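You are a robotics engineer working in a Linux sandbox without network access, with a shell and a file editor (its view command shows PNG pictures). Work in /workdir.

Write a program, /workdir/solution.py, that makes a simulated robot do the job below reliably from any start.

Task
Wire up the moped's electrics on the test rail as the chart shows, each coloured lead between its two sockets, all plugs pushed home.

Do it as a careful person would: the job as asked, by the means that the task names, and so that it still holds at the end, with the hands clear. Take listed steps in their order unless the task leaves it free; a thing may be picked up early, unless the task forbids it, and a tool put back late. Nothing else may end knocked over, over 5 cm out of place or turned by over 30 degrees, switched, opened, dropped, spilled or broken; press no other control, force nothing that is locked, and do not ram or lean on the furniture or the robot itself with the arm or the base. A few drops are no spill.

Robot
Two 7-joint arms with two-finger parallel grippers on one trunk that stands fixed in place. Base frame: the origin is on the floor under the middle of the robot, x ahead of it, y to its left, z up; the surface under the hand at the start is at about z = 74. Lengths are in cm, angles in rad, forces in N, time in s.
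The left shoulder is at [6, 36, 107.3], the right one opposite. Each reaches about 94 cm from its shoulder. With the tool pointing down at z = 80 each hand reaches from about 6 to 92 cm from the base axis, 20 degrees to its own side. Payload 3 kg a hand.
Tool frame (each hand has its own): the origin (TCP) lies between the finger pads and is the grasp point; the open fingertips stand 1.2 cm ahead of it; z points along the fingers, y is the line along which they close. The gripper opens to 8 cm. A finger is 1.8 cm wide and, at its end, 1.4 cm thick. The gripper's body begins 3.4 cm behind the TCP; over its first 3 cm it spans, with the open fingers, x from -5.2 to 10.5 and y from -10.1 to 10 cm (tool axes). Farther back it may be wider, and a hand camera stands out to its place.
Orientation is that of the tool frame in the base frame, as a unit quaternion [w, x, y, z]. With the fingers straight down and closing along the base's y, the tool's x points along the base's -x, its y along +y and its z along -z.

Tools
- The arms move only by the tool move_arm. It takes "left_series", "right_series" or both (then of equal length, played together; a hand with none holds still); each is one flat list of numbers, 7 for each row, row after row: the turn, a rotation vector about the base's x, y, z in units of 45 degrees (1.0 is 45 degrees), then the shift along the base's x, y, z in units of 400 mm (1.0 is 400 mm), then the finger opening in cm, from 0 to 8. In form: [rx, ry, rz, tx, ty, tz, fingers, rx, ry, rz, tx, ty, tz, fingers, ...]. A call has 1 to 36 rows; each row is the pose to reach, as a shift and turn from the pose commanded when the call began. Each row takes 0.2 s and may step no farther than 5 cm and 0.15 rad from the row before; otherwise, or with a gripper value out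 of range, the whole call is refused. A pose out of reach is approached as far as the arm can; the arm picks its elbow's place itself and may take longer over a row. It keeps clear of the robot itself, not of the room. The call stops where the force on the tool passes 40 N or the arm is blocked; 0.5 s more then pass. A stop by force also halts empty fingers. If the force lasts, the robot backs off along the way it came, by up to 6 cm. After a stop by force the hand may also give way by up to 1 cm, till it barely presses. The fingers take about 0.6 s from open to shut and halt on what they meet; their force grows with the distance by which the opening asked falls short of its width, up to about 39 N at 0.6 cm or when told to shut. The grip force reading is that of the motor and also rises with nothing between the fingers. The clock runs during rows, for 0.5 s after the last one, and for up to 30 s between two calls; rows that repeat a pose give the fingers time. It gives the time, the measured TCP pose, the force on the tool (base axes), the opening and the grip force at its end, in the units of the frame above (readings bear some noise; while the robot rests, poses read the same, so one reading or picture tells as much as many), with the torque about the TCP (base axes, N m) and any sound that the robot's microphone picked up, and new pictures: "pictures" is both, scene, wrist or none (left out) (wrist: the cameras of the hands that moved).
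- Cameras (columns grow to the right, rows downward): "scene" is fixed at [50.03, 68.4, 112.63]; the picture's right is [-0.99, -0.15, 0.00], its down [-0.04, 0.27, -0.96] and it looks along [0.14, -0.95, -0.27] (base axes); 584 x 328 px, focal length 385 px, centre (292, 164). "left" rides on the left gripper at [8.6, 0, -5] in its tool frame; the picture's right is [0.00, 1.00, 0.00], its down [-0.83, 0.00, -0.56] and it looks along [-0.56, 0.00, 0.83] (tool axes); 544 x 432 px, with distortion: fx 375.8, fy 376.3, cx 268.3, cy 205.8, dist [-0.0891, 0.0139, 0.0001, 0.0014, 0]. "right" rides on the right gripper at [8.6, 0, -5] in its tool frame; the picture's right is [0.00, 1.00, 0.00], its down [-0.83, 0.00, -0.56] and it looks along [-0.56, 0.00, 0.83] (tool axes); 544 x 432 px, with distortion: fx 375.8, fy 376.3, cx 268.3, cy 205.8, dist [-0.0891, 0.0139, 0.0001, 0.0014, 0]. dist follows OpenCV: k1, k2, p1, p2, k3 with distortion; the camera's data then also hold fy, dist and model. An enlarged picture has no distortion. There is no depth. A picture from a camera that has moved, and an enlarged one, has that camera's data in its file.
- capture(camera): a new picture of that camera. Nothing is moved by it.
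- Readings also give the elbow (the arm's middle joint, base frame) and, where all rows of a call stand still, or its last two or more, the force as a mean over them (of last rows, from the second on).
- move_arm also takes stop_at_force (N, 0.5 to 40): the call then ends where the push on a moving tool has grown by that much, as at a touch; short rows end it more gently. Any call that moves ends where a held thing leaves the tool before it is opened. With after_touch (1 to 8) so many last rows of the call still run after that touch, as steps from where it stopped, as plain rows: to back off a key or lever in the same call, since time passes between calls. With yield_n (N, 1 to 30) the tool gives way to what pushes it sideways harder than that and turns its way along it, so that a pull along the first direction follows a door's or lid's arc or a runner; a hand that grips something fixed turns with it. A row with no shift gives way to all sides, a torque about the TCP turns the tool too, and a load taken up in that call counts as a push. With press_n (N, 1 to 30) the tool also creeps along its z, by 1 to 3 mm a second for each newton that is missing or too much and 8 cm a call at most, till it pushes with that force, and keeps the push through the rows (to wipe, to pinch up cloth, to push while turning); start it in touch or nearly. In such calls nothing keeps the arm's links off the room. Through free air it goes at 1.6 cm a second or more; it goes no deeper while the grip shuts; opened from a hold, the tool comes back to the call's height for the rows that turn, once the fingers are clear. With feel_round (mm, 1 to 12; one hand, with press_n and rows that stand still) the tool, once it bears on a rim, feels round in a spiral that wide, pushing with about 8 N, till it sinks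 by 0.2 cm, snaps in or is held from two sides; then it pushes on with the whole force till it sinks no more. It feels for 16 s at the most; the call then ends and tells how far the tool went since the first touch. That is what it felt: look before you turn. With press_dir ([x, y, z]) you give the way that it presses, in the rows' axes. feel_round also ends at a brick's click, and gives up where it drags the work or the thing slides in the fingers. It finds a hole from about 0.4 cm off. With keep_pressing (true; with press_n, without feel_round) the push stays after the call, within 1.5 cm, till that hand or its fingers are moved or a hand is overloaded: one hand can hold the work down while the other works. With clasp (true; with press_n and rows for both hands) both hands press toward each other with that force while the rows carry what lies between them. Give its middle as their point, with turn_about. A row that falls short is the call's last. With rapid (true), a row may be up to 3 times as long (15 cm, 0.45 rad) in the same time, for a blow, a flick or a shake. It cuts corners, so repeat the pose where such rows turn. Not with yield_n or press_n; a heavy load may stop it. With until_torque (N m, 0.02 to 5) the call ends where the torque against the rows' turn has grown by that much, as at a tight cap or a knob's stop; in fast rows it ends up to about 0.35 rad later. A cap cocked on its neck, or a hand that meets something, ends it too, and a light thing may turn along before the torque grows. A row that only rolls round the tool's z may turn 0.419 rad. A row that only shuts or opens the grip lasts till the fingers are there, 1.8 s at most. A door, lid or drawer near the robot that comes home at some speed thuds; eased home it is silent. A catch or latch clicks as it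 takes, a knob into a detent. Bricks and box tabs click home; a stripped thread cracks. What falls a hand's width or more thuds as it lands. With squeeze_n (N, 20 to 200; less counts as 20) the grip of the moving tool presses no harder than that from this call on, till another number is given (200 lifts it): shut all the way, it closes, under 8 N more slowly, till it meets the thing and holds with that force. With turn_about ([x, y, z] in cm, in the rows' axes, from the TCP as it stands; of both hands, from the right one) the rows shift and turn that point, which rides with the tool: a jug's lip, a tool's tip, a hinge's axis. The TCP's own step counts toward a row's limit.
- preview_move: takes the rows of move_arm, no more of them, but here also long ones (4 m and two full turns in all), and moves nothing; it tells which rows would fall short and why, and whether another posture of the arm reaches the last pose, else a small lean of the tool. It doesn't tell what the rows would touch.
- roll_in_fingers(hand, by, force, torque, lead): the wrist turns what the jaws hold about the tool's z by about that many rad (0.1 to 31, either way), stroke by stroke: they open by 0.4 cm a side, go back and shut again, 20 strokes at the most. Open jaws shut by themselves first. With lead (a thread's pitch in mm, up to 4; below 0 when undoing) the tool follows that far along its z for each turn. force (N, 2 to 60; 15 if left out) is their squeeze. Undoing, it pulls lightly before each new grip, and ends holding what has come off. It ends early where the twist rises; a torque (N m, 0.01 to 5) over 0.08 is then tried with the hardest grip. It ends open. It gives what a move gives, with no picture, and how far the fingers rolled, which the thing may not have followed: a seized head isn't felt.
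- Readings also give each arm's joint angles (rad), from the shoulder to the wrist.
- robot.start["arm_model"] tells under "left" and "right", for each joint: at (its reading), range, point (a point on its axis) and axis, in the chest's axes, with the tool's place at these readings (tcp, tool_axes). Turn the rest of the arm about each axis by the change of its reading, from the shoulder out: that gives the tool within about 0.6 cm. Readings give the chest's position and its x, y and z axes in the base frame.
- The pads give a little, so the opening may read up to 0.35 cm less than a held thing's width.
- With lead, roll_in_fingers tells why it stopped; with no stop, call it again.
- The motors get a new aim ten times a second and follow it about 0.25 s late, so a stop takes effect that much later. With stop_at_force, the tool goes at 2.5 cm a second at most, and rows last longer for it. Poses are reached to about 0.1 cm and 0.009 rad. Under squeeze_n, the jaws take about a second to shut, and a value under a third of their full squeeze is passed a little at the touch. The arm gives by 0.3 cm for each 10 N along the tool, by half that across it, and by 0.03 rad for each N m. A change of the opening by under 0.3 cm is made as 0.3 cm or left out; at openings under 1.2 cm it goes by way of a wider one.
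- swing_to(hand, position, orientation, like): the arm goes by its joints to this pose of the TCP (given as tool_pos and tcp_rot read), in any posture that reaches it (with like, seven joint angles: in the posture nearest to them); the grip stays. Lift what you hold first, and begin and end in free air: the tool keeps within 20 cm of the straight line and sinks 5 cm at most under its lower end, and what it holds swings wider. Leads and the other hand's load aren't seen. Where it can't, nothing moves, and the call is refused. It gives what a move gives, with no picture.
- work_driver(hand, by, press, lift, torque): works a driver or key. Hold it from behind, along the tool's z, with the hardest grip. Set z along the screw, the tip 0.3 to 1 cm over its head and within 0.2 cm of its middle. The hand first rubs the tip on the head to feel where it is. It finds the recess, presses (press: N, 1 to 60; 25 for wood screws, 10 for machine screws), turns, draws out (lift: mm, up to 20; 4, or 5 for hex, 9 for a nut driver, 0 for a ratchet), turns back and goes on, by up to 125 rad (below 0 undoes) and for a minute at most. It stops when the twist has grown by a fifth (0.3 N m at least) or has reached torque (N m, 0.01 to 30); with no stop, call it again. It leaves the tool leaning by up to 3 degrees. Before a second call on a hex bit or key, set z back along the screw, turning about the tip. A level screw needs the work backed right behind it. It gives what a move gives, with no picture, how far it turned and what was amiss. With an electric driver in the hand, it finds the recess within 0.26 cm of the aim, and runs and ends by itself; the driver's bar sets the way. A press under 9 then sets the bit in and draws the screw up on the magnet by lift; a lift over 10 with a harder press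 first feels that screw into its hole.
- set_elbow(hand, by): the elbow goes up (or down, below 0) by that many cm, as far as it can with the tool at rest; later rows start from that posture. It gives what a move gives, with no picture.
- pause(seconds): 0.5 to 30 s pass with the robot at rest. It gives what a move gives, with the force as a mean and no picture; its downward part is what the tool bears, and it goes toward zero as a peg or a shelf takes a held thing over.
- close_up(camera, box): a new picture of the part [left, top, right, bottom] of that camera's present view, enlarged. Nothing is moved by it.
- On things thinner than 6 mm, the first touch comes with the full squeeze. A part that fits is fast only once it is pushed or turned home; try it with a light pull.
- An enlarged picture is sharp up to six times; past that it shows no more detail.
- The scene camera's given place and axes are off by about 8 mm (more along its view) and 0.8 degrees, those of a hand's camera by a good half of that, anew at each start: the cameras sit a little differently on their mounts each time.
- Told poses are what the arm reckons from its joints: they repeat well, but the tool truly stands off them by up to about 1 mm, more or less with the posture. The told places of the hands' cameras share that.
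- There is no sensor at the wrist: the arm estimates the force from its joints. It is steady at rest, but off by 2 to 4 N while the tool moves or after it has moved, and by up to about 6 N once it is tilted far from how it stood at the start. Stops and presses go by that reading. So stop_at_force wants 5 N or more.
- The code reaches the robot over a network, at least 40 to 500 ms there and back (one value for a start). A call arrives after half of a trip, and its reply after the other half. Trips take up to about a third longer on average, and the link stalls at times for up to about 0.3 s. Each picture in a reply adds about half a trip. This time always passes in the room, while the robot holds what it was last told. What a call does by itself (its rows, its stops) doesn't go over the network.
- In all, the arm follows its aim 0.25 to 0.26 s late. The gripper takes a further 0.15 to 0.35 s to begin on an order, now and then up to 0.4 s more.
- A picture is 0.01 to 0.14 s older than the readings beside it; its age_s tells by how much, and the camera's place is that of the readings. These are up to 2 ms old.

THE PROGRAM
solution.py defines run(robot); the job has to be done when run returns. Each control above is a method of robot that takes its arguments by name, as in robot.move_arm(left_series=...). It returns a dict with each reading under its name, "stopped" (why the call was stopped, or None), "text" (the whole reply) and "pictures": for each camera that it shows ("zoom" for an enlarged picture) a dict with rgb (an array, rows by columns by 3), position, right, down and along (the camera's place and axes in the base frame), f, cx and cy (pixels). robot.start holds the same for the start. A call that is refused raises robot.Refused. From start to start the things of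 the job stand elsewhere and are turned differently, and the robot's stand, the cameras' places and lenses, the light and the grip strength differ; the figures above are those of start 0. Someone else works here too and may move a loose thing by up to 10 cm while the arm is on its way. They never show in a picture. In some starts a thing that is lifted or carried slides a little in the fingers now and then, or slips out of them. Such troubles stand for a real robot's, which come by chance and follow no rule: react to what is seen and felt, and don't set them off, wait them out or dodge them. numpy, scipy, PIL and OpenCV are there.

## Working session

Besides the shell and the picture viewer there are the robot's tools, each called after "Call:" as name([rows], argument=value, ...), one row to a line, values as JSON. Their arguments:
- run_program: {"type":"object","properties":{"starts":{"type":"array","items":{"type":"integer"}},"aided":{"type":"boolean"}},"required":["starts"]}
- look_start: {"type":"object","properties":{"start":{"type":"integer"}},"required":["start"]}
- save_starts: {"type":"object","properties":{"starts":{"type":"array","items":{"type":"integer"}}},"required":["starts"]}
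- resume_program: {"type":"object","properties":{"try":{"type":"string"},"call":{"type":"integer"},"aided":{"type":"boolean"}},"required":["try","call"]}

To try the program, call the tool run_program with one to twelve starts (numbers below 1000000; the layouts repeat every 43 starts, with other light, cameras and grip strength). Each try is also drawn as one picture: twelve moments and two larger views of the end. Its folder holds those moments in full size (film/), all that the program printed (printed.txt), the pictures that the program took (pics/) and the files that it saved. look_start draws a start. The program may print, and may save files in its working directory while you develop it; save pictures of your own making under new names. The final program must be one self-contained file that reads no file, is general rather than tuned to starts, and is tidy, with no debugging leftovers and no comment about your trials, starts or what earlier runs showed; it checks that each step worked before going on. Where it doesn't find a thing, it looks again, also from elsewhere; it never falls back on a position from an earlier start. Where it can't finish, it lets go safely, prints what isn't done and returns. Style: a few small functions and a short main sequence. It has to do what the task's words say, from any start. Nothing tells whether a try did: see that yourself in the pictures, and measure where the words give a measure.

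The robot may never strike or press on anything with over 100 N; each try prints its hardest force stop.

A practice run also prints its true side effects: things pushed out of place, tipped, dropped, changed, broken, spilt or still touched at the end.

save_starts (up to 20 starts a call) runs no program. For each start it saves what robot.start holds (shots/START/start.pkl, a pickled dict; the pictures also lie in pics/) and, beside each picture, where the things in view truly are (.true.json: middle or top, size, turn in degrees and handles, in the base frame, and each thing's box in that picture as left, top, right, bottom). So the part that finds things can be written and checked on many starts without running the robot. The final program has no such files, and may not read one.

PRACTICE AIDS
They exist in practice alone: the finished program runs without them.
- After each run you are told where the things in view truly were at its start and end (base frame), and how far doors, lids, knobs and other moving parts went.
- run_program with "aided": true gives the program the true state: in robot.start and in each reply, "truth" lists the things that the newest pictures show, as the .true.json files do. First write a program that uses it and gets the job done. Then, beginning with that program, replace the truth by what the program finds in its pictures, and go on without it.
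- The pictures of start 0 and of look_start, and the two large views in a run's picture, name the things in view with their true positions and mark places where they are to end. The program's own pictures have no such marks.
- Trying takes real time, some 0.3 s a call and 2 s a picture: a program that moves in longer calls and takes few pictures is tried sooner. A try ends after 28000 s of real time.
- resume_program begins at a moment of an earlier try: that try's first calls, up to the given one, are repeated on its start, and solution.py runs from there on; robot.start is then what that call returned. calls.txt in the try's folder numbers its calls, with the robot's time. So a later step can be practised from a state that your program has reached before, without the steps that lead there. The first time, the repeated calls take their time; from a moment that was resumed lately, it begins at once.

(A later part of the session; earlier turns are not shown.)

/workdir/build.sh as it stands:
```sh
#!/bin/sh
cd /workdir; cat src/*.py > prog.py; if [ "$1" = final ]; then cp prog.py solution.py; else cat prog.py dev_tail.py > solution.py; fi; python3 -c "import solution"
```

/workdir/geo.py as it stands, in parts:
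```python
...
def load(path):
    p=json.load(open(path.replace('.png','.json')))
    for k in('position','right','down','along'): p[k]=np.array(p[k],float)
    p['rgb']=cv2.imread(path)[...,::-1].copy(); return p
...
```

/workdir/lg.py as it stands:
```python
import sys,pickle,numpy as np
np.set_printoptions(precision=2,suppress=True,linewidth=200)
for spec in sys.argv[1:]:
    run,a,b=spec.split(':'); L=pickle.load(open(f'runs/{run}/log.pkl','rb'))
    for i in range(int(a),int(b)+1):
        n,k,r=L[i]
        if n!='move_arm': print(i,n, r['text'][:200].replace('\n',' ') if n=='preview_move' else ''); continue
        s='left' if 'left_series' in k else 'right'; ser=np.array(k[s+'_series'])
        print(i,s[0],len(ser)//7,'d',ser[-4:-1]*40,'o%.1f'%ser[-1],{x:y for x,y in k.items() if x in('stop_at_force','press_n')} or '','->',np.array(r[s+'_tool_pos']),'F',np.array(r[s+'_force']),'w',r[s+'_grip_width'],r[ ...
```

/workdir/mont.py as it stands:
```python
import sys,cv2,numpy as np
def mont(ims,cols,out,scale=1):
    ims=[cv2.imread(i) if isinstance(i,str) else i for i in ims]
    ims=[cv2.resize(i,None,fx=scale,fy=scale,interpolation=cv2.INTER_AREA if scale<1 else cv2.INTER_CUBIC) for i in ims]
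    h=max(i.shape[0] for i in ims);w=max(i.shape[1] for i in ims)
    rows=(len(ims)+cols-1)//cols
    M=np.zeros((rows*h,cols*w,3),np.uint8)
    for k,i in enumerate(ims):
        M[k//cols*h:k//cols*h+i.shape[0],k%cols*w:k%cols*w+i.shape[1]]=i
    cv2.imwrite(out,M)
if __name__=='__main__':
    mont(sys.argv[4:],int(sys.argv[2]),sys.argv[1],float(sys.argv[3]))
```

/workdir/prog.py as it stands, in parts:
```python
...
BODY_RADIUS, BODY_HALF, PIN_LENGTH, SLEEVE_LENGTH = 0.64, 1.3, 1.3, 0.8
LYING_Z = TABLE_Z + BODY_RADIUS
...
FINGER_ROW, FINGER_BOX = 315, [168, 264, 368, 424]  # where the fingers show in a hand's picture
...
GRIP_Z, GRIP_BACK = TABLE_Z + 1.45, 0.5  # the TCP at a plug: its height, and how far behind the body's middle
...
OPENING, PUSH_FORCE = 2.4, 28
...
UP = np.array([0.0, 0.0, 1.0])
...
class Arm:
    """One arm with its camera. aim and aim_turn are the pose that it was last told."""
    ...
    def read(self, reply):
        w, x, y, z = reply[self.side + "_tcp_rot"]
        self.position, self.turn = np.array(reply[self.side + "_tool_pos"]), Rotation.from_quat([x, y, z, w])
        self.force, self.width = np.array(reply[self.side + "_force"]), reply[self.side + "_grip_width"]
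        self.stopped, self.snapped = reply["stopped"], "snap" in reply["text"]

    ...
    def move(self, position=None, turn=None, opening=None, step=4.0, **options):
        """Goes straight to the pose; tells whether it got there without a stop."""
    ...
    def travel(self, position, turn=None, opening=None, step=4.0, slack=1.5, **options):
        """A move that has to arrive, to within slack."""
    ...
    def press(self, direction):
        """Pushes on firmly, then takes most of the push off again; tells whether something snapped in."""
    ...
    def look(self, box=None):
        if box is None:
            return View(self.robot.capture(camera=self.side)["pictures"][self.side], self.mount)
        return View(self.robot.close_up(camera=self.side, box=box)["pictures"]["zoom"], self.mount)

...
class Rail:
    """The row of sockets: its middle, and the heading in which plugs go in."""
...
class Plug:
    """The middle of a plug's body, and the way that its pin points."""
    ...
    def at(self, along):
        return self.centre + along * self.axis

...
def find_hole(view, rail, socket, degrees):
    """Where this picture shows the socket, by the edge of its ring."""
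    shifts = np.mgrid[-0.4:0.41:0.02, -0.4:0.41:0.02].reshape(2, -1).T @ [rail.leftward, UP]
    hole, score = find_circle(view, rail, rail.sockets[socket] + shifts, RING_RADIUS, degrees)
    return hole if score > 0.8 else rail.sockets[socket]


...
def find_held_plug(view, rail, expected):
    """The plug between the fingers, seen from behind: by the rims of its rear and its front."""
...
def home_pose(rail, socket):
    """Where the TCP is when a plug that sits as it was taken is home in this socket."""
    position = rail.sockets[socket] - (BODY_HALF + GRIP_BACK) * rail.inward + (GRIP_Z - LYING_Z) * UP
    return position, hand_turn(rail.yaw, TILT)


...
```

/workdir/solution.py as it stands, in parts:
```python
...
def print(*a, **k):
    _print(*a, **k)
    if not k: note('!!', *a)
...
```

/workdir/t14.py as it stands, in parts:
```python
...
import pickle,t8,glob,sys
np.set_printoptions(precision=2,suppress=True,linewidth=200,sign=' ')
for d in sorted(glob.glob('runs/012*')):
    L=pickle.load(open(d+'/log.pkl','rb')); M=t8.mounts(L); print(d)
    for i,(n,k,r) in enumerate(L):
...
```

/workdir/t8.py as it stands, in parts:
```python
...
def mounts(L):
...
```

```bash
cd /workdir && cat > mkexp.py <<'E'
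import sys,pickle,t8,numpy as np
run,body=sys.argv[1:3]
L=pickle.load(open(f'runs/{run}/log.pkl','rb')); M=t8.mounts(L)
s=open('prog.py').read()+"\nnp.set_printoptions(precision=2,suppress=True,linewidth=200,sign=' ')\nM="+repr({k:(v[0].middle.tolist(),float(v[0].yaw),v[1].tolist()) for k,v in M.items()})+"""
def setup(robot):
    arms=[Arm(robot,'left'),Arm(robot,'right')]
    for a in arms: a.rail=Rail(*M[a.side][:2]); a.mount=np.array(M[a.side][2]); a.opening=0 if a.width<1.5 else OPENING
    return arms
"""+open(body).read()
open('solution.py','w').write(s)
E
cat > tmp/e1.py <<'E'
def run(robot):
    arm=setup(robot)[1]; rail=arm.rail; socket=6; colour='white'
    def pull():
        p=arm.position.copy(); fs=[]
        for k in range(3):
            arm.move(arm.aim-0.5*rail.inward,step=0.25); fs.append((round(arm.position[0]-p[0],2),arm.force[0]))
        arm.move(arm.aim-1.0*rail.inward,step=0.5)
        return fs
    print('pull',pull(),arm.width)
    nominal,turn=home_pose(rail,socket)
    for dy,dz in [(0,0),(0,0),(0.08,0),(-0.08,0),(0,0.08),(0,-0.08),(0.16,0),(-0.16,0),(0,0.16),(0,-0.16),(0.1,0.1),(-0.1,0.1),(-0.1,-0.1),(0.1,-0.1),(0,0),(0.24,0),(-0.24,0),(0,0.24),(0,-0.24)]:
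        arm.travel(nominal - 2.6 * rail.inward - 1.4 * UP, turn, step=1.5)
        view = arm.look(FINGER_BOX)
        expected = Plug(colour, arm.position + GRIP_BACK * rail.inward - (GRIP_Z - LYING_Z) * UP, rail.yaw)
        plug, hole = find_held_plug(view, rail, expected), find_hole(view, rail, socket, np.arange(-125, -54, 7))
        if plug.match<0.6: print('lost',plug.match,arm.width); return
        tipl=arm.turn.inv().apply(plug.at(BODY_HALF+PIN_LENGTH)-arm.position)
        tip=lambda: arm.position+arm.turn.apply(tipl)-hole
        level = Rotation.from_rotvec(plug.pitch * rail.leftward)
        home = hole - level.apply(plug.at(BODY_HALF) - arm.position)+[0,dy,dz]
        arm.travel(home - (PIN_LENGTH + 0.5) * rail.inward, level * turn, step=1); t0=tip()
        arm.move(home, step=0.3, stop_at_force=12); t1=tip()
        snapped = arm.snapped | arm.press(rail.inward); t2=tip()
        print((dy,dz),'held',plug.centre-expected.centre,'p%.1f'%np.degrees(plug.pitch),'hole',(hole-rail.sockets[socket])[1:],'tip',t0[1:],t1,t2,'snap' if snapped else 'NOSNAP',arm.width,end=' ')
        print('pull',pull())
E
python3 mkexp.py 012_start0 tmp/e1.py && python3 -c "import solution"
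```

```text
(no output)
```

Call:
resume_program(try="012_start0", call=247)

```text
start 0: the program ran to its end; ended at 539 s after 76 calls; force stops 0; side effects: lm white a is still touched; lm white a does not stay where it was left; picture: runs/013_start0/film.png
truly, at the start (base frame, cm): blue lead middle [56.9, 13.1, 74.3]; blue plug middle [67.7, 15.2, 74.6], turned -92.0 degrees; blue plug middle [67.6, 10.4, 74.6], turned -92.0 degrees; yellow lead middle [54.3, -22.6, 74.3]; yellow plug middle [65.1, -20.4, 74.6], turned -91.0 degrees; yellow plug middle [65.0, -25.2, 74.6], turned -91.0 degrees; green lead middle [55.8, 6.0, 74.3]; green plug middle [66.8, 5.3, 74.6], turned -106.0 degrees; green plug middle [65.5, 0.7, 74.6], turned -106.0 degrees; white lead middle [57.7, -36.1, 74.3]; white plug middle [66.2, -29.1, 74.6], turned -63.0 degrees; white plug middle [68.4, -33.4, 74.6], turned -63.0 degrees; red lead middle [54.5, -7.1, 74.3]; red plug middle [65.5, -6.9, 74.6], turned -101.0 degrees; red plug middle [64.5, -11.6, 74.6], turned -101.0 degrees; wiring chart middle [93.2, -5.7, 95.8], turned -94.0 degrees
truly, at the end (base frame, cm): blue lead middle [62.9, 10.5, 76.1]; blue plug middle [73.4, 13.4, 78.0], turned -90.0 degrees; blue plug middle [73.4, 8.2, 78.0], turned -90.0 degrees; yellow lead middle [63.0, -2.0, 76.1]; yellow plug middle [73.4, 3.0, 78.0], turned -90.0 degrees; yellow plug middle [73.4, -7.4, 78.0], turned -90.0 degrees; green lead middle [63.0, -7.3, 76.0]; green plug middle [73.4, -2.2, 78.0], turned -90.0 degrees; green plug middle [73.4, -12.6, 78.0], turned -90.0 degrees; white lead middle [60.9, -22.1, 74.7]; white plug middle [72.6, -17.7, 77.5], turned -89.0 degrees; white plug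 middle [68.3, -33.0, 74.7], turned -130.0 degrees; red lead middle [37.5, -12.8, 74.3]; red plug middle [47.8, -7.0, 74.7], turned -79.0 degrees; red plug middle [48.3, -16.1, 74.7], turned -81.0 degrees; wiring chart middle [93.2, -5.7, 95.8], turned -94.0 degrees
pull [(np.float64(-0.01), np.float64(4.6)), (np.float64(-0.72), np.float64(-1.2)), (np.float64(-1.25), np.float64(-2.1))] 1.12
(0, 0) held [-0.2  -0.07 -0.29] p0.5 hole [-0.1  -0.04] tip [ 0.12 -0.02] [ 0.82  0.08 -0.03] [ 1.2   0.08 -0.02] snap 1.12 pull [(np.float64(-0.01), np.float64(5.0)), (np.float64(-0.34), np.float64(10.9)), (np.float64(-1.29), np.float64(-1.6))]
(0, 0) held [-0.2  -0.01 -0.31] p1.3 hole [-0.08 -0.02] tip [ 0.04 -0.03] [ 0.08  0.07 -0.05] [ 0.82  0.13 -0.1 ] NOSNAP 1.12 pull [(np.float64(-0.01), np.float64(6.3)), (np.float64(-0.82), np.float64(-0.3)), (np.float64(-1.27), np.float64(0.1))]
(0.08, 0) held [-0.1  -0.02 -0.53] p3.0 hole [-0.04 -0.02] tip [ 0.16  0.02] [ 0.84  0.05 -0.12] [ 1.29  0.07 -0.09] snap 1.12 pull [(np.float64(-0.07), np.float64(10.0)), (np.float64(-0.79), np.float64(4.1)), (np.float64(-1.55), np.float64(-0.3))]
(-0.08, 0) held [-0.29 -0.03 -0.52] p0.7 hole [-0.04 -0.02] tip [-0.08 -0.04] [ 0.59  0.02 -0.13] [ 0.72  0.01 -0.09] NOSNAP 1.12 pull [(np.float64(-0.02), np.float64(0.9)), (np.float64(-0.78), np.float64(-1.0)), (np.float64(-1.25), np.float64(-0.9))]
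(0, 0.08) held [-0.49  0.03 -0.52] p-0.3 hole [-0.04 -0.04] tip [ 0.02  0.04] [ 0.48  0.06 -0.06] [ 0.51  0.08 -0.06] NOSNAP 1.12 pull [(np.float64(-0.03), np.float64(2.1)), (np.float64(-0.61), np.float64(0.3)), (np.float64(-1.21), np.float64(-3.8))]
(0, -0.08) held [-0.39 -0.02 -0.57] p-0.5 hole [-0.06 -0.04] tip [ 0.01 -0.1 ] [ 0.47  0.02 -0.11] [ 0.49  0.04 -0.14] NOSNAP 1.09 pull [(np.float64(-0.02), np.float64(4.2)), (np.float64(-0.66), np.float64(-0.7)), (np.float64(-1.22), np.float64(-1.9))]
(0.16, 0) held [-0.59  0.05 -0.55] p1.5 hole [-0.04 -0.04] tip [ 0.19 -0.04] [ 0.13  0.16 -0.04] [ 0.18  0.18 -0.09] NOSNAP 1.09 pull [(np.float64(-0.07), np.float64(2.3)), (np.float64(-0.69), np.float64(-1.2)), (np.float64(-1.16), np.float64(-0.8))]
lost 0.18083934 0.0
```

```bash
cd /workdir; J=1 python3 lg.py 012_start0:316:333 012_start0:400:413 | cut -c1-190; J=1 python3 lg.py 012_start11:104:120 | cut -c1-190
```

```text
316 r 1 d [0. 0. 0.] o0.0  -> [ 47.62 -16.21  75.48] F [-3.4 -0.8  0.7] w 1.16 39.2   [-2.1 -0.6  2.5  2.6 -0.6 -0.4  1. ]
317 r 4 d [0.   0.   6.55] o0.0 {'stop_at_force': 12} -> [ 47.62 -16.15  81.97] F [-1.8 -2.5 -2.6] w 1.16 39.4   [-2.  -0.4  2.4  2.7 -0.6 -0.2  0.9]
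318 r 10 d [  6.91 -17.21   0.  ] o0.0  -> [ 54.51 -33.4   82.01] F [-2.2  1.  -1.4] w 1.16 39.2   [-2.8 -0.4  2.7  2.5 -0.9 -0.2  0.9]
319 r 8 d [15.6  0.  -0. ] o0.0  -> [ 64.17 -33.47  81.93] F [-2.5 -0.7 -1.2] w 1.16 39.2   [-2.5 -0.8  2.3  1.9 -1.8 -0.6  2.1]
320 r 1 d [0.   0.   0.07] o0.0 {'stop_at_force': 12} -> [ 64.17 -33.45  81.99] F [-1.8 -0.9 -1.5] w 1.16 39.1   [-2.5 -0.8  2.3  1.9 -1.8 -0.6  2.1]
321 r 9 d [-17.91   1.34   0.  ] o0.0 {'stop_at_force': 12} -> [ 46.24 -32.15  81.98] F [-1.  -0.2 -1.3] w 1.16 39.0   [-2.1 -0.5  2.1  2.8 -0.9 -0.5  1. ]
322 r 7 d [ 0.    0.   -6.15] o0.0 {'stop_at_force': 8} -> [ 46.23 -32.11  75.88] F [-2.3 -1.4  0. ] w 1.16 38.3   [-2.7 -0.5  2.8  2.8 -0.2 -0.6  0.4]
323 r 1 d [0. 0. 0.] o4.5  -> [ 46.23 -32.11  75.88] F [-2.3 -1.5  0.1] w 4.46 0.1   [-2.7 -0.5  2.8  2.8 -0.2 -0.6  0.4]
324 r 5 d [ 0.    0.   16.15] o4.5 {'stop_at_force': 12} -> [ 46.19 -32.13  87.91] F [-2.4 -1.9 -1.3] w 4.46 0.0   [-1.7  0.   2.   2.9  0.8 -0.2 -0.5]
325 r 1 d [0. 0. 0.] o6.0  -> [ 46.2  -32.12  87.88] F [-2.3 -2.  -1.2] w 5.97 0.1   [-1.7  0.   2.   2.9  0.8 -0.2 -0.5]
326 r 1 d [0. 0. 0.] o6.0 {'stop_at_force': 12} -> [ 46.2  -32.12  87.88] F [-2.4 -2.  -1.3] w 5.97 0.1   [-1.7  0.   2.   2.9  0.8 -0.2 -0.5]
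327 r 1 d [0. 0. 0.] o8.0  -> [ 46.2  -32.12  87.88] F [-2.4 -2.  -1.2] w 7.95 0.0   [-1.7  0.   2.   2.9  0.8 -0.2 -0.5]
328 r 1 d [0. 0. 0.] o8.0 {'stop_at_force': 12} -> [ 46.2  -32.12  87.88] F [-2.3 -2.  -1.3] w 7.95 0.2   [-1.7  0.   2.   2.9  0.8 -0.2 -0.5]
329 r 1 d [0. 0. 0.] o4.5  -> [ 46.2  -32.12  87.88] F [-2.4 -2.  -1.3] w 4.46 0.0   [-1.7  0.   2.   2.9  0.8 -0.2 -0.5]
330 r 1 d [0. 0. 0.] o4.5 {'stop_at_force': 12} -> [ 46.2  -32.12  87.88] F [-2.3 -2.  -1.3] w 4.46 0.1   [-1.7  0.   2.   2.9  0.8 -0.2 -0.5]
331 r 1 d [0. 0. 0.] o6.0  -> [ 46.2  -32.12  87.88] F [-2.2 -2.1 -1.3] w 5.97 0.1   [-1.7  0.   2.   2.9  0.8 -0.2 -0.5]
332 r 1 d [0. 0. 0.] o6.0 {'stop_at_force': 12} -> [ 46.2  -32.12  87.88] F [-2.3 -2.  -1.3] w 5.97 0.1   [-1.7  0.   2.   2.9  0.8 -0.2 -0.5]
333 r 1 d [0. 0. 0.] o8.0  -> [ 46.2  -32.12  87.88] F [-2.3 -2.  -1.4] w 7.95 0.0   [-1.7  0.   2.   2.9  0.8 -0.2 -0.5]
400 r 11 d [  7.98  -4.09 -15.95] o2.4  -> [ 51.13 -26.64  91.94] F [ 0.1 -0.7 -0.8] w 2.38 0.1   [-1.3 -1.2  1.6  2.4  1.   1.1  1. ]
401 r 3 d [  0.02   0.01 -10.04] o2.4  -> [ 51.2  -26.59  81.96] F [-2.1 -1.6 -1.5] w 2.38 0.1   [-1.4 -1.2  1.9  2.4  1.2  0.9  1. ]
402 capture 
403 r 1 d [ 0.43 -2.56 -2.5 ] o2.4  -> [ 51.57 -29.2   79.45] F [-0.6 -1.9 -0.9] w 2.38 0.0   [-1.5 -1.2  1.9  2.4  1.2  0.8  1. ]
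404 r 7 d [ 0.02  0.01 -4.  ] o2.4 {'stop_at_force': 8} -> [ 51.67 -29.12  75.46] F [-1.2  0.1  0.7] w 2.38 0.0   [-1.5 -1.3  2.   2.3  1.3  0.8  1. ]
405 r 1 d [0. 0. 0.] o0.0  -> [ 51.66 -29.15  75.46] F [-1.3 -0.1  0.7] w 1.16 38.5   [-1.5 -1.3  2.   2.3  1.3  0.8  1. ]
406 r 4 d [0.   0.   6.55] o0.0 {'stop_at_force': 12} -> [ 51.6  -29.18  82.  ] F [-2.4  0.  -3.4] w 1.16 38.9   [-1.4 -1.2  1.9  2.4  1.2  0.9  1. ]
407 r 11 d [ 2.9  -4.24  0.  ] o0.0  -> [ 54.59 -33.42  81.99] F [-1.6 -0.5 -1.6] w 1.16 38.9   [-1.6 -1.   1.9  2.5  1.9  0.7 -1.1]
408 r 8 d [15.57  0.01  0.  ] o0.0  -> [ 70.1  -33.37  81.97] F [-4.4 -0.9 -1.3] w 1.16 38.9   [-2.  -1.2  2.   2.   1.7  0.8 -0.9]
409 r 4 d [ 0.   -0.01 -4.59] o0.0  -> [ 70.12 -33.44  77.39] F [-2.5 -1.9 -0.6] w 1.16 38.5   [-2.  -1.3  2.   1.9  1.8  0.8 -0.9]
410 close_up 
411 r 2 d [0.69 0.02 1.39] o0.0  -> [ 70.82 -33.4   78.84] F [-3.8 -0.9 -3.6] w 1.16 39.1   [-2.  -1.2  2.   1.9  1.7  0.8 -0.9]
412 r 6 d [ 1.8   0.   -0.02] o0.0 {'stop_at_force': 12} -> [ 72.39 -33.39  78.83] F [-13.    1.5  -1.8] w 1.16 38.9   [-2.1 -1.3  2.   1.9  1.7  0.8 -0.9]
413 r 10 d [0. 0. 0.] o0.0 {'press_n': 28} -> [ 72.73 -33.36  78.82] F [-29.4   2.3   1.1] w 1.16 39.2  snap [-2.1 -1.3  2.   1.8  1.7  0.8 -0.9]
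104 l 7 d [ 0.   0.  -6.4] o0.0 {'stop_at_force': 8} -> [35.9   1.16 75.64] F [ 1.8 -0.5  0.9] w 0.22 30.8   [ 0.7  0.5  0.1  2.5 -0.3  0.2 -0. ]
105 l 1 d [0. 0. 0.] o4.5  -> [35.93  1.21 75.62] F [1.9 0.1 0.5] w 4.5 0.0   [ 0.7  0.5  0.1  2.5 -0.2  0.2 -0. ]
106 l 5 d [ 0.   0.  16.4] o4.5 {'stop_at_force': 12} -> [35.84  1.19 92.03] F [ 0.2 -1.4 -3.6] w 4.5 0.2   [ 0.6 -0.   0.2  2.5  0.   0.6 -0.2]
107 r 12 d [17.13 41.67 -0.02] o2.4  -> [ 63.07  -4.3  107.96] F [ 1.5 -1.3  1.9] w 2.38 0.0   [0.3 0.5 0.2 1.3 0.  1.6 0.5]
108 capture 
109 r 4 d [-14.98   0.01   0.  ] o2.4  -> [ 48.2   -4.25 107.94] F [ 1.  -1.2  3.5] w 2.38 0.1   [0.3 0.1 0.3 1.9 0.1 1.4 0.6]
110 capture 
111 l 10 d [27.28 24.4  15.97] o2.4  -> [42.14  6.79 95.67] F [-0.4 -0.7 -2.3] w 2.38 0.1   [ 0.5 -0.   0.2  2.4  0.   0.8 -0.2]
112 r 4 d [14.97  0.6   0.01] o2.4  -> [ 63.09  -3.67 108.03] F [ 2.5 -0.9  2. ] w 2.38 0.1   [0.3 0.6 0.2 1.2 0.  1.6 0.5]
113 capture 
114 r 4 d [-14.99   0.03  -0.02] o2.4  -> [ 48.4   -3.65 107.92] F [ 0.3 -0.5  4.6] w 2.38 0.0   [0.3 0.1 0.3 1.9 0.1 1.4 0.6]
115 capture 
116 l 8 d [21.06 19.51 12.3 ] o2.4  -> [42.25  6.86 95.63] F [-1.   0.4 -2. ] w 2.38 0.0   [ 0.5 -0.   0.2  2.4  0.   0.8 -0.2]
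117 r 4 d [14.7  -4.01  0.05] o2.4  -> [ 63.14  -7.69 107.95] F [ 1.2 -0.4  3. ] w 2.38 0.0   [0.2 0.5 0.2 1.3 0.  1.6 0.5]
118 capture 
119 r 4 d [-15.02   0.06   0.01] o2.4  -> [ 48.06  -7.58 107.97] F [0.6 0.1 3.5] w 2.38 0.1   [0.3 0.  0.3 2.  0.2 1.4 0.5]
120 capture 
```

```bash
cd /workdir && cat > jt.py <<'E'
import pickle,numpy as np,glob,sys
np.set_printoptions(precision=1,suppress=True,linewidth=200)
for d in sorted(glob.glob(f'runs/{sys.argv[1]}*')):
    L=pickle.load(open(d+'/log.pkl','rb')); print(d); last={}
    for i,(n,k,r) in enumerate(L):
        if n not in('move_arm','swing_to'): continue
        s='left' if 'left_series' in k or k.get('hand')=='left' else 'right'; j=np.array(r[s+'_joint angles']); st=(abs(j[2])>1.4,abs(j[4])>1.7)
        if s in last and st[0]!=last[s][0][0]: print(' ',i,s[0],n[:2],last[s][1].round(0),last[s][2],'->',np.array(r[s+'_tool_pos']).round(0),j)
        last[s]=(st,np.array(r[s+'_tool_pos']),j)
E
python3 jt.py 012 | head -60; python3 - <<'E'
import pickle
L=pickle.load(open('/workdir/runs/012_start0/log.pkl','rb'))
m=L[0][2]['arm_model']
for s in('left','right'):
    print(s, m[s] if not isinstance(m[s],dict) else {k:v for k,v in m[s].items()})
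E
```

```text
runs/012_start0
  312 r mo [ 45. -17.  92.] [-0.3 -0.2  0.8  2.8 -0.1  0.1  0.5] -> [ 45. -17.  82.] [-1.9 -0.4  2.3  2.8 -0.5 -0.3  0.9]
  335 r mo [ 46. -32.  88.] [-1.7  0.   2.   2.9  0.8 -0.2 -0.5] -> [ 58. -25. 104.] [-0.9  0.4  1.2  1.9 -0.2  1.4  0.4]
  346 r mo [ 44. -31.  92.] [-0.9 -0.6  1.4  2.9  1.   0.3  0.1] -> [ 45. -31.  82.] [-2.1 -0.3  2.6  2.8  0.8 -0.2  0.2]
  369 r mo [ 46. -32.  88.] [-1.9 -0.   2.2  2.9  0.8 -0.2 -0.5] -> [ 58. -27. 104.] [-0.9  0.3  1.1  1.9 -0.2  1.4  0.3]
  380 r mo [ 32. -26.  92.] [-0.5 -1.   1.1  3.   1.1  1.1  0.6] -> [ 32. -26.  82.] [-0.8 -0.8  1.6  3.   1.4  0.8  0.4]
  392 r mo [ 58. -23. 108.] [-1.8 -0.5  1.8  1.8  0.5  1.6 -0.1] -> [ 43. -23. 108.] [-0.9 -0.7  1.1  2.3  0.5  1.6 -0.2]
  400 r mo [ 43. -23. 108.] [-0.9 -0.7  1.1  2.3  0.5  1.6 -0.2] -> [ 51. -27.  92.] [-1.3 -1.2  1.6  2.4  1.   1.1  1. ]
  421 r mo [ 58. -26. 108.] [-1.8 -0.9  1.5  1.8  0.8  1.8 -0.4] -> [ 43. -26. 108.] [-1.2 -1.   1.1  2.3  0.7  1.8 -0.5]
  429 r mo [ 43. -26. 108.] [-1.2 -1.   1.1  2.3  0.7  1.8 -0.5] -> [ 57. -18.  92.] [-1.5 -0.8  1.7  2.3  1.4  1.  -1.8]
  449 r mo [ 72. -23.  92.] [-2.  -1.1  1.9  1.6  1.1  1.3 -0.4] -> [ 46. -46. 108.] [-1.5 -0.9  1.   2.4  0.8  1.4 -0.9]
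  462 r mo [ 46. -46. 108.] [-1.5 -0.9  1.   2.4  0.8  1.4 -0.9] -> [ 72. -12.  88.] [-2.  -1.2  1.9  1.5  1.1  1.3 -0.2]
  493 r mo [ 72. -33.  92.] [-2.1 -1.   1.9  1.7  1.1  1.2 -0.5] -> [ 46. -46. 108.] [-1.5 -0.9  1.   2.4  0.8  1.4 -0.9]
  506 r mo [ 46. -46. 108.] [-1.5 -0.9  1.   2.4  0.8  1.4 -0.9] -> [ 72. -13.  88.] [-2.  -1.2  1.9  1.5  1.1  1.3 -0.2]
  537 r mo [ 72. -33.  92.] [-2.1 -1.1  1.9  1.7  1.1  1.3 -0.5] -> [ 46. -46. 108.] [-1.5 -1.   1.   2.4  0.8  1.4 -0.9]
  550 r mo [ 46. -46. 108.] [-1.5 -1.   1.   2.4  0.8  1.4 -0.9] -> [ 72. -13.  88.] [-2.  -1.2  1.9  1.5  1.2  1.3 -0.2]
  581 r mo [ 72. -33.  92.] [-2.1 -1.1  1.8  1.7  1.1  1.3 -0.5] -> [ 46. -46. 108.] [-1.5 -1.   1.   2.4  0.8  1.4 -0.9]
  594 r mo [ 46. -46. 108.] [-1.5 -1.   1.   2.4  0.8  1.4 -0.9] -> [ 72. -13.  88.] [-1.9 -1.2  1.9  1.5  1.2  1.3 -0.2]
  614 r mo [ 72. -33.  92.] [-2.1 -1.1  1.8  1.7  1.1  1.3 -0.6] -> [ 46. -46. 108.] [-1.6 -1.   1.1  2.4  0.8  1.5 -0.9]
runs/012_start11
runs/012_start2
  135 r mo [31. -5. 76.] [ 1.4  0.4 -0.4  2.6  0.9  0.2  1.7] -> [31. -5. 92.] [ 2.8  0.5 -1.9  2.7  0.7  0.7  1.9]
  146 r mo [ 43. -17. 108.] [ 2.4  0.5 -2.1  2.2  0.5  1.5  0.1] -> [ 52. -14.  92.] [ 1.7  0.4 -1.3  2.3  0.6  0.8  0.4]
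  163 r mo [ 43. -14. 108.] [ 1.6 -0.4 -1.   2.2 -0.1  1.4  0.7] -> [ 47. -16.  92.] [ 2.  -0.4 -1.6  2.5 -0.6  0.7 -0.5]
  176 r mo [ 58. -14. 108.] [ 2.5 -0.5 -1.9  1.7 -0.3  1.5  0.7] -> [ 43. -14. 108.] [ 1.7 -0.5 -1.1  2.2 -0.2  1.4  0.8]
  194 r mo [ 37. -23.  76.] [ 1.5  0.5 -0.8  2.7  1.4  0.4  0.7] -> [ 37. -23.  92.] [ 2.6  0.7 -2.   2.9  0.9  0.8  1.2]
  334 r mo [ 43. -16. 108.] [ 2.4  0.5 -2.1  2.2  0.5  1.5  0.1] -> [ 65. -23.  92.] [ 1.3  0.6 -1.1  2.2  0.6  0.4  0.3]
  530 l mo [ 43.  15. 108.] [-0.1 -0.2  0.5  2.2  0.2  1.4  0.3] -> [56.  1. 92.] [ 1.6  1.4 -1.6  1.6  1.1  1.8  2.1]
  534 l mo [54.  3. 79.] [ 1.7  1.6 -1.5  1.7  1.3  1.7  2. ] -> [54.  3. 75.] [ 1.7  1.6 -1.4  1.7  1.3  1.6  2.1]
  536 l mo [54.  3. 75.] [ 1.7  1.6 -1.4  1.7  1.3  1.6  2.1] -> [54.  3. 82.] [ 1.7  1.5 -1.4  1.7  1.2  1.6  2.1]
  537 l mo [54.  3. 82.] [ 1.7  1.5 -1.4  1.7  1.2  1.6  2.1] -> [54.  8. 82.] [ 1.9  1.2 -1.2  2.2  1.6  0.7 -0.3]
  560 l mo [72.  3. 92.] [ 1.2  1.2 -1.3  1.3  1.2  1.4 -0. ] -> [ 46.  46. 108.] [ 1.6  0.9 -2.1  2.4  0.8  1.4 -0.9]
  593 l mo [ 46.  46. 108.] [ 1.6  0.9 -2.1  2.4  0.8  1.4 -0.9] -> [72. 23. 88.] [ 1.1  1.1 -1.2  1.6  1.1  1.2 -0.4]
  604 l mo [72.  3. 92.] [ 1.2  1.2 -1.2  1.3  1.1  1.4  0. ] -> [ 46.  46. 108.] [ 1.7  0.9 -2.1  2.4  0.7  1.3 -0.8]
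  637 l mo [ 46.  46. 108.] [ 1.7  0.9 -2.1  2.4  0.7  1.3 -0.8] -> [72. 23. 88.] [ 1.1  1.  -1.1  1.7  1.   1.2 -0.4]
  648 l mo [72.  3. 92.] [ 1.1  1.1 -1.1  1.3  1.   1.3  0. ] -> [ 46.  46. 108.] [ 1.8  0.8 -2.2  2.4  0.6  1.3 -0.8]
  681 l mo [ 46.  46. 108.] [ 1.8  0.8 -2.2  2.4  0.6  1.3 -0.8] -> [72. 23. 88.] [ 1.   1.  -1.1  1.7  0.9  1.1 -0.3]
  692 l mo [72.  3. 92.] [ 1.1  1.  -1.   1.3  0.9  1.3  0.1] -> [ 46.  46. 108.] [ 1.9  0.7 -2.2  2.4  0.6  1.2 -0.7]
  725 l mo [ 46.  46. 108.] [ 1.9  0.7 -2.2  2.4  0.6  1.2 -0.7] -> [72. 23. 88.] [ 1.   0.9 -0.9  1.7  0.8  1.  -0.3]
  736 l mo [72.  3. 92.] [ 1.1  1.  -0.9  1.3  0.8  1.2  0.1] -> [ 46.  46. 108.] [ 2.   0.6 -2.3  2.5  0.5  1.2 -0.6]
  769 l mo [ 46.  46. 108.] [ 2.   0.6 -2.3  2.5  0.5  1.2 -0.6] -> [72. 23. 88.] [ 0.9  0.8 -0.8  1.7  0.7  1.  -0.2]
  780 l mo [72.  3. 92.] [ 1.   0.9 -0.8  1.3  0.7  1.2  0.2] -> [ 46.  46. 108.] [ 2.1  0.6 -2.4  2.5  0.4  1.1 -0.6]
  824 l mo [72.  3. 92.] [ 2.9 -1.3 -1.7  1.3 -1.3  1.5  1. ] -> [ 46.  46. 108.] [ 1.3 -1.4 -1.1  2.4 -1.1  1.8  0.6]
  857 l mo [ 46.  46. 108.] [ 1.3 -1.4 -1.1  2.4 -1.1  1.8  0.6] -> [72. 23. 88.] [ 2.4 -1.4 -1.7  1.6 -1.4  1.5  0.8]
  868 l mo [72.  3. 92.] [ 2.9 -1.4 -1.7  1.3 -1.4  1.5  1. ] -> [ 46.  46. 108.] [ 1.3 -1.4 -1.1  2.4 -1.1  1.8  0.6]
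  901 l mo [ 46.  46. 108.] [ 1.3 -1.4 -1.1  2.4 -1.1  1.8  0.6] -> [72. 23. 88.] [ 2.4 -1.4 -1.7  1.6 -1.4  1.5  0.8]
  912 l mo [72.  3. 92.] [ 2.9 -1.4 -1.7  1.3 -1.4  1.5  1. ] -> [ 46.  46. 108.] [ 1.3 -1.4 -1.1  2.4 -1.1  1.8  0.6]
  945 l mo [ 46.  46. 108.] [ 1.3 -1.4 -1.1  2.4 -1.1  1.8  0.6] -> [72. 23. 88.] [ 2.3 -1.4 -1.7  1.6 -1.4  1.5  0.8]
  956 l mo [72.  3. 92.] [ 2.9 -1.4 -1.7  1.3 -1.4  1.5  1. ] -> [ 46.  46. 108.] [ 1.3 -1.4 -1.1  2.4 -1.1  1.8  0.6]
  989 l mo [ 46.  46. 108.] [ 1.3 -1.4 -1.1  2.4 -1.1  1.8  0.6] -> [72. 23. 88.] [ 2.3 -1.4 -1.7  1.6 -1.4  1.5  0.8]
  1000 l mo [72.  3. 92.] [ 2.9 -1.4 -1.7  1.3 -1.4  1.5  1. ] -> [ 46.  46. 108.] [ 1.3 -1.4 -1.1  2.4 -1.1  1.8  0.6]
  1033 l mo [ 46.  46. 108.] [ 1.3 -1.4 -1.1  2.4 -1.1  1.8  0.6] -> [72. 23. 88.] [ 2.4 -1.4 -1.7  1.6 -1.4  1.5  0.8]
  1044 l mo [72.  3. 92.] [ 2.8 -1.4 -1.6  1.3 -1.4  1.5  1. ] -> [ 46.  46. 108.] [ 1.3 -1.4 -1.1  2.4 -1.1  1.8  0.6]
  1077 l mo [ 46.  46. 108.] [ 1.3 -1.4 -1.1  2.4 -1.1  1.8  0.6] -> [72. 23. 88.] [ 2.4 -1.4 -1.7  1.6 -1.4  1.5  0.8]
  1088 l mo [72.  3. 92.] [ 2.9 -1.4 -1.6  1.3 -1.4  1.6  1. ] -> [ 46.  46. 108.] [ 1.3 -1.4 -1.1  2.4 -1.1  1.8  0.6]
runs/012_start20
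  108 l mo [ 58.  16. 108.] [-0.7  0.5  1.3  1.7 -0.3  1.5  0.6] -> [ 43.  16. 108.] [-1.5  0.5  2.   2.2 -0.2  1.4  0.7]
  127 l mo [ 46.  46. 108.] [-2.1  1.   2.1  2.4 -0.8  1.4  0.4] -> [ 58.  16. 108.] [-0.7  0.6  1.3  1.7 -0.4  1.6  0.7]
  129 l mo [ 58.  16. 108.] [-0.7  0.6  1.3  1.7 -0.4  1.6  0.7] -> [ 43.  16. 108.] [-1.4  0.6  2.   2.2 -0.3  1.4  0.8]
  137 l mo [ 43.  16. 108.] [-1.4  0.6  2.   2.2 -0.3  1.4  0.8] -> [63. 10. 92.] [-0.4  0.5  0.8  2.1 -1.1  0.6  1.4]
left {'at': [0.33964, 0.10524, 0.08011, 1.77605, -0.00942, 1.2617, 0.42202], 'range': [[-2.86234, 2.86234], [-1.72788, 1.72788], [-2.86234, 2.86234], [0.10472, 3.03687], [-2.86234, 2.86234], [-0.57596, 3.12414], [-3.64774, 2.07694]], 'point': [[6.0, 36.0, 0.0], [6.0, 36.0, 0.0], [9.13, 34.89, 31.43], [16.62, 31.55, 30.56], [52.31, 15.61, 26.7], [52.31, 15.61, 26.7], [60.33, 12.01, 15.99]], 'axis': [[0.0, 0.0, -1.0], [0.3331, 0.9429, 0.0], [-0.099, 0.035, -0.9945], [0.407, 0.9134, -0.0084], [-0.8688, 0.39, 0.3053], [0.4097, 0.9122, 0.0005], [0.0008, -0.0009, 1.0]], 'slides': [False, False, False, False, False, False, False], 'tcp': [60.32, 12.02, 5.99], 'tool_axes': [[-1.0, 0.0001, 0.0008], [0.0001, 1.0, 0.0009], [-0.0008, 0.0009, -1.0]]}
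right {'at': [-0.02775, -0.35901, -0.00663, 2.42112, -0.00279, 1.07984, -0.03351], 'range': [[-2.86234, 2.86234], [-1.72788, 1.72788], [-2.86234, 2.86234], [0.10472, 3.03687], [-2.86234, 2.86234], [-0.57596, 3.12414], [-3.64774, 2.07694]], 'point': [[6.0, -36.0, 0.0], [6.0, -36.0, 0.0], [-5.1, -35.69, 29.59], [2.62, -35.96, 32.48], [40.35, -37.22, 21.64], [40.35, -37.22, 21.64], [49.14, -37.51, 10.94]], 'axis': [[0.0, 0.0, 1.0], [0.0278, 0.9996, 0.0], [-0.3512, 0.0098, 0.9362], [0.034, 0.9994, 0.0023], [0.8813, -0.0288, -0.4718], [0.0326, 0.9995, -0.0001], [-0.0003, -0.0001, -1.0]], 'slides': [False, False, False, False, False, False, False], 'tcp': [49.14, -37.51, 0.94], 'tool_axes': [[-1.0, -0.0009, 0.0003], [-0.0009, 1.0, -0.0001], [-0.0003, -0.0001, -1.0]]}Exception ignored on flushing sys.stdout:
BrokenPipeError: [Errno 32] Broken pipe
```

```bash
cd /workdir && rm -f tmp/a.png; python3 sm.py 012_start2 | head -1 | cut -c1-1500; python3 bv.py 4 0.7 012_start2:2:22
```

```text
012_start2 |0 B 1@-1 |1 B 0@32 |2 Y! <94 no free place to take the yellow lead by> |3 R! tow33 |4 R! tow20 |5 W! tow13 <151 the fingers came down on something> |6 Y! tow23 |7 Y! tow12 |8 G 5@31 unclear tow20 <210 the fingers came down on something> |9 G 5@33 unclear tow21 |10 G tow6 |11 G 5@15 unclear tow13 |12 G 5@25 NOSNAP gap5=0.54 NOSNAP gap5=0.52 NOSNAP gap5=0.52 <322 the green plug in BEEP is not home> |13 W 6@-24 |14 W 8@-60 |15 Y 2@100 |16 Y 4@-102 |17 R 9@17 |18 R 7@119 |19 G tow10 |20 G 3@118 held(p2.0 m0.76 x0.78 z-0.14) gap5=0.50 NOSNAP gap5=0.50 NOSNAP gap5=0.52 <581 the green plug in BEEP is not home> gap5=0.52 NOSNAP gap5=0.48 NOSNAP gap5=0.48 <625 the green plug in BEEP is not home> gap5=0.48 NOSNAP gap5=0.48 NOSNAP gap5=0.46 <669 the green plug in BEEP is not home> gap5=0.46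 NOSNAP gap5=0.46 NOSNAP gap5=0.48 <713 the green plug in BEEP is not home> gap5=0.48 NOSNAP gap5=0.46 NOSNAP gap5=0.46 <757 the green plug in BEEP is not home> gap5=0.46 NOSNAP gap5=0.46 NOSNAP gap5=0.44 <801 the green plug in BEEP is not home> gap5=0.44 NOSNAP gap5=0.44 NOSNAP gap5=0.40 <845 the green plug in BEEP is not home> gap5=0.40 NOSNAP gap5=0.38 NOSNAP gap5=0.36 <889 the green plug in BEEP is not home> gap5=0.36 NOSNAP gap5=0.32 NOSNAP gap5=0.30 <933 the green plug in BEEP is not home> gap5=0.30 NOSNAP gap5=0.30 NOSNAP gap5=0.26 <977 the green plug in BEEP is not home> gap5=0.28 NOSNAP gap5=0.24 NOSNAP gap5=0.22 <1021 the green plug in BEEP is not home> gap5=0.22 NOSNAP gap5=0.20
19
```

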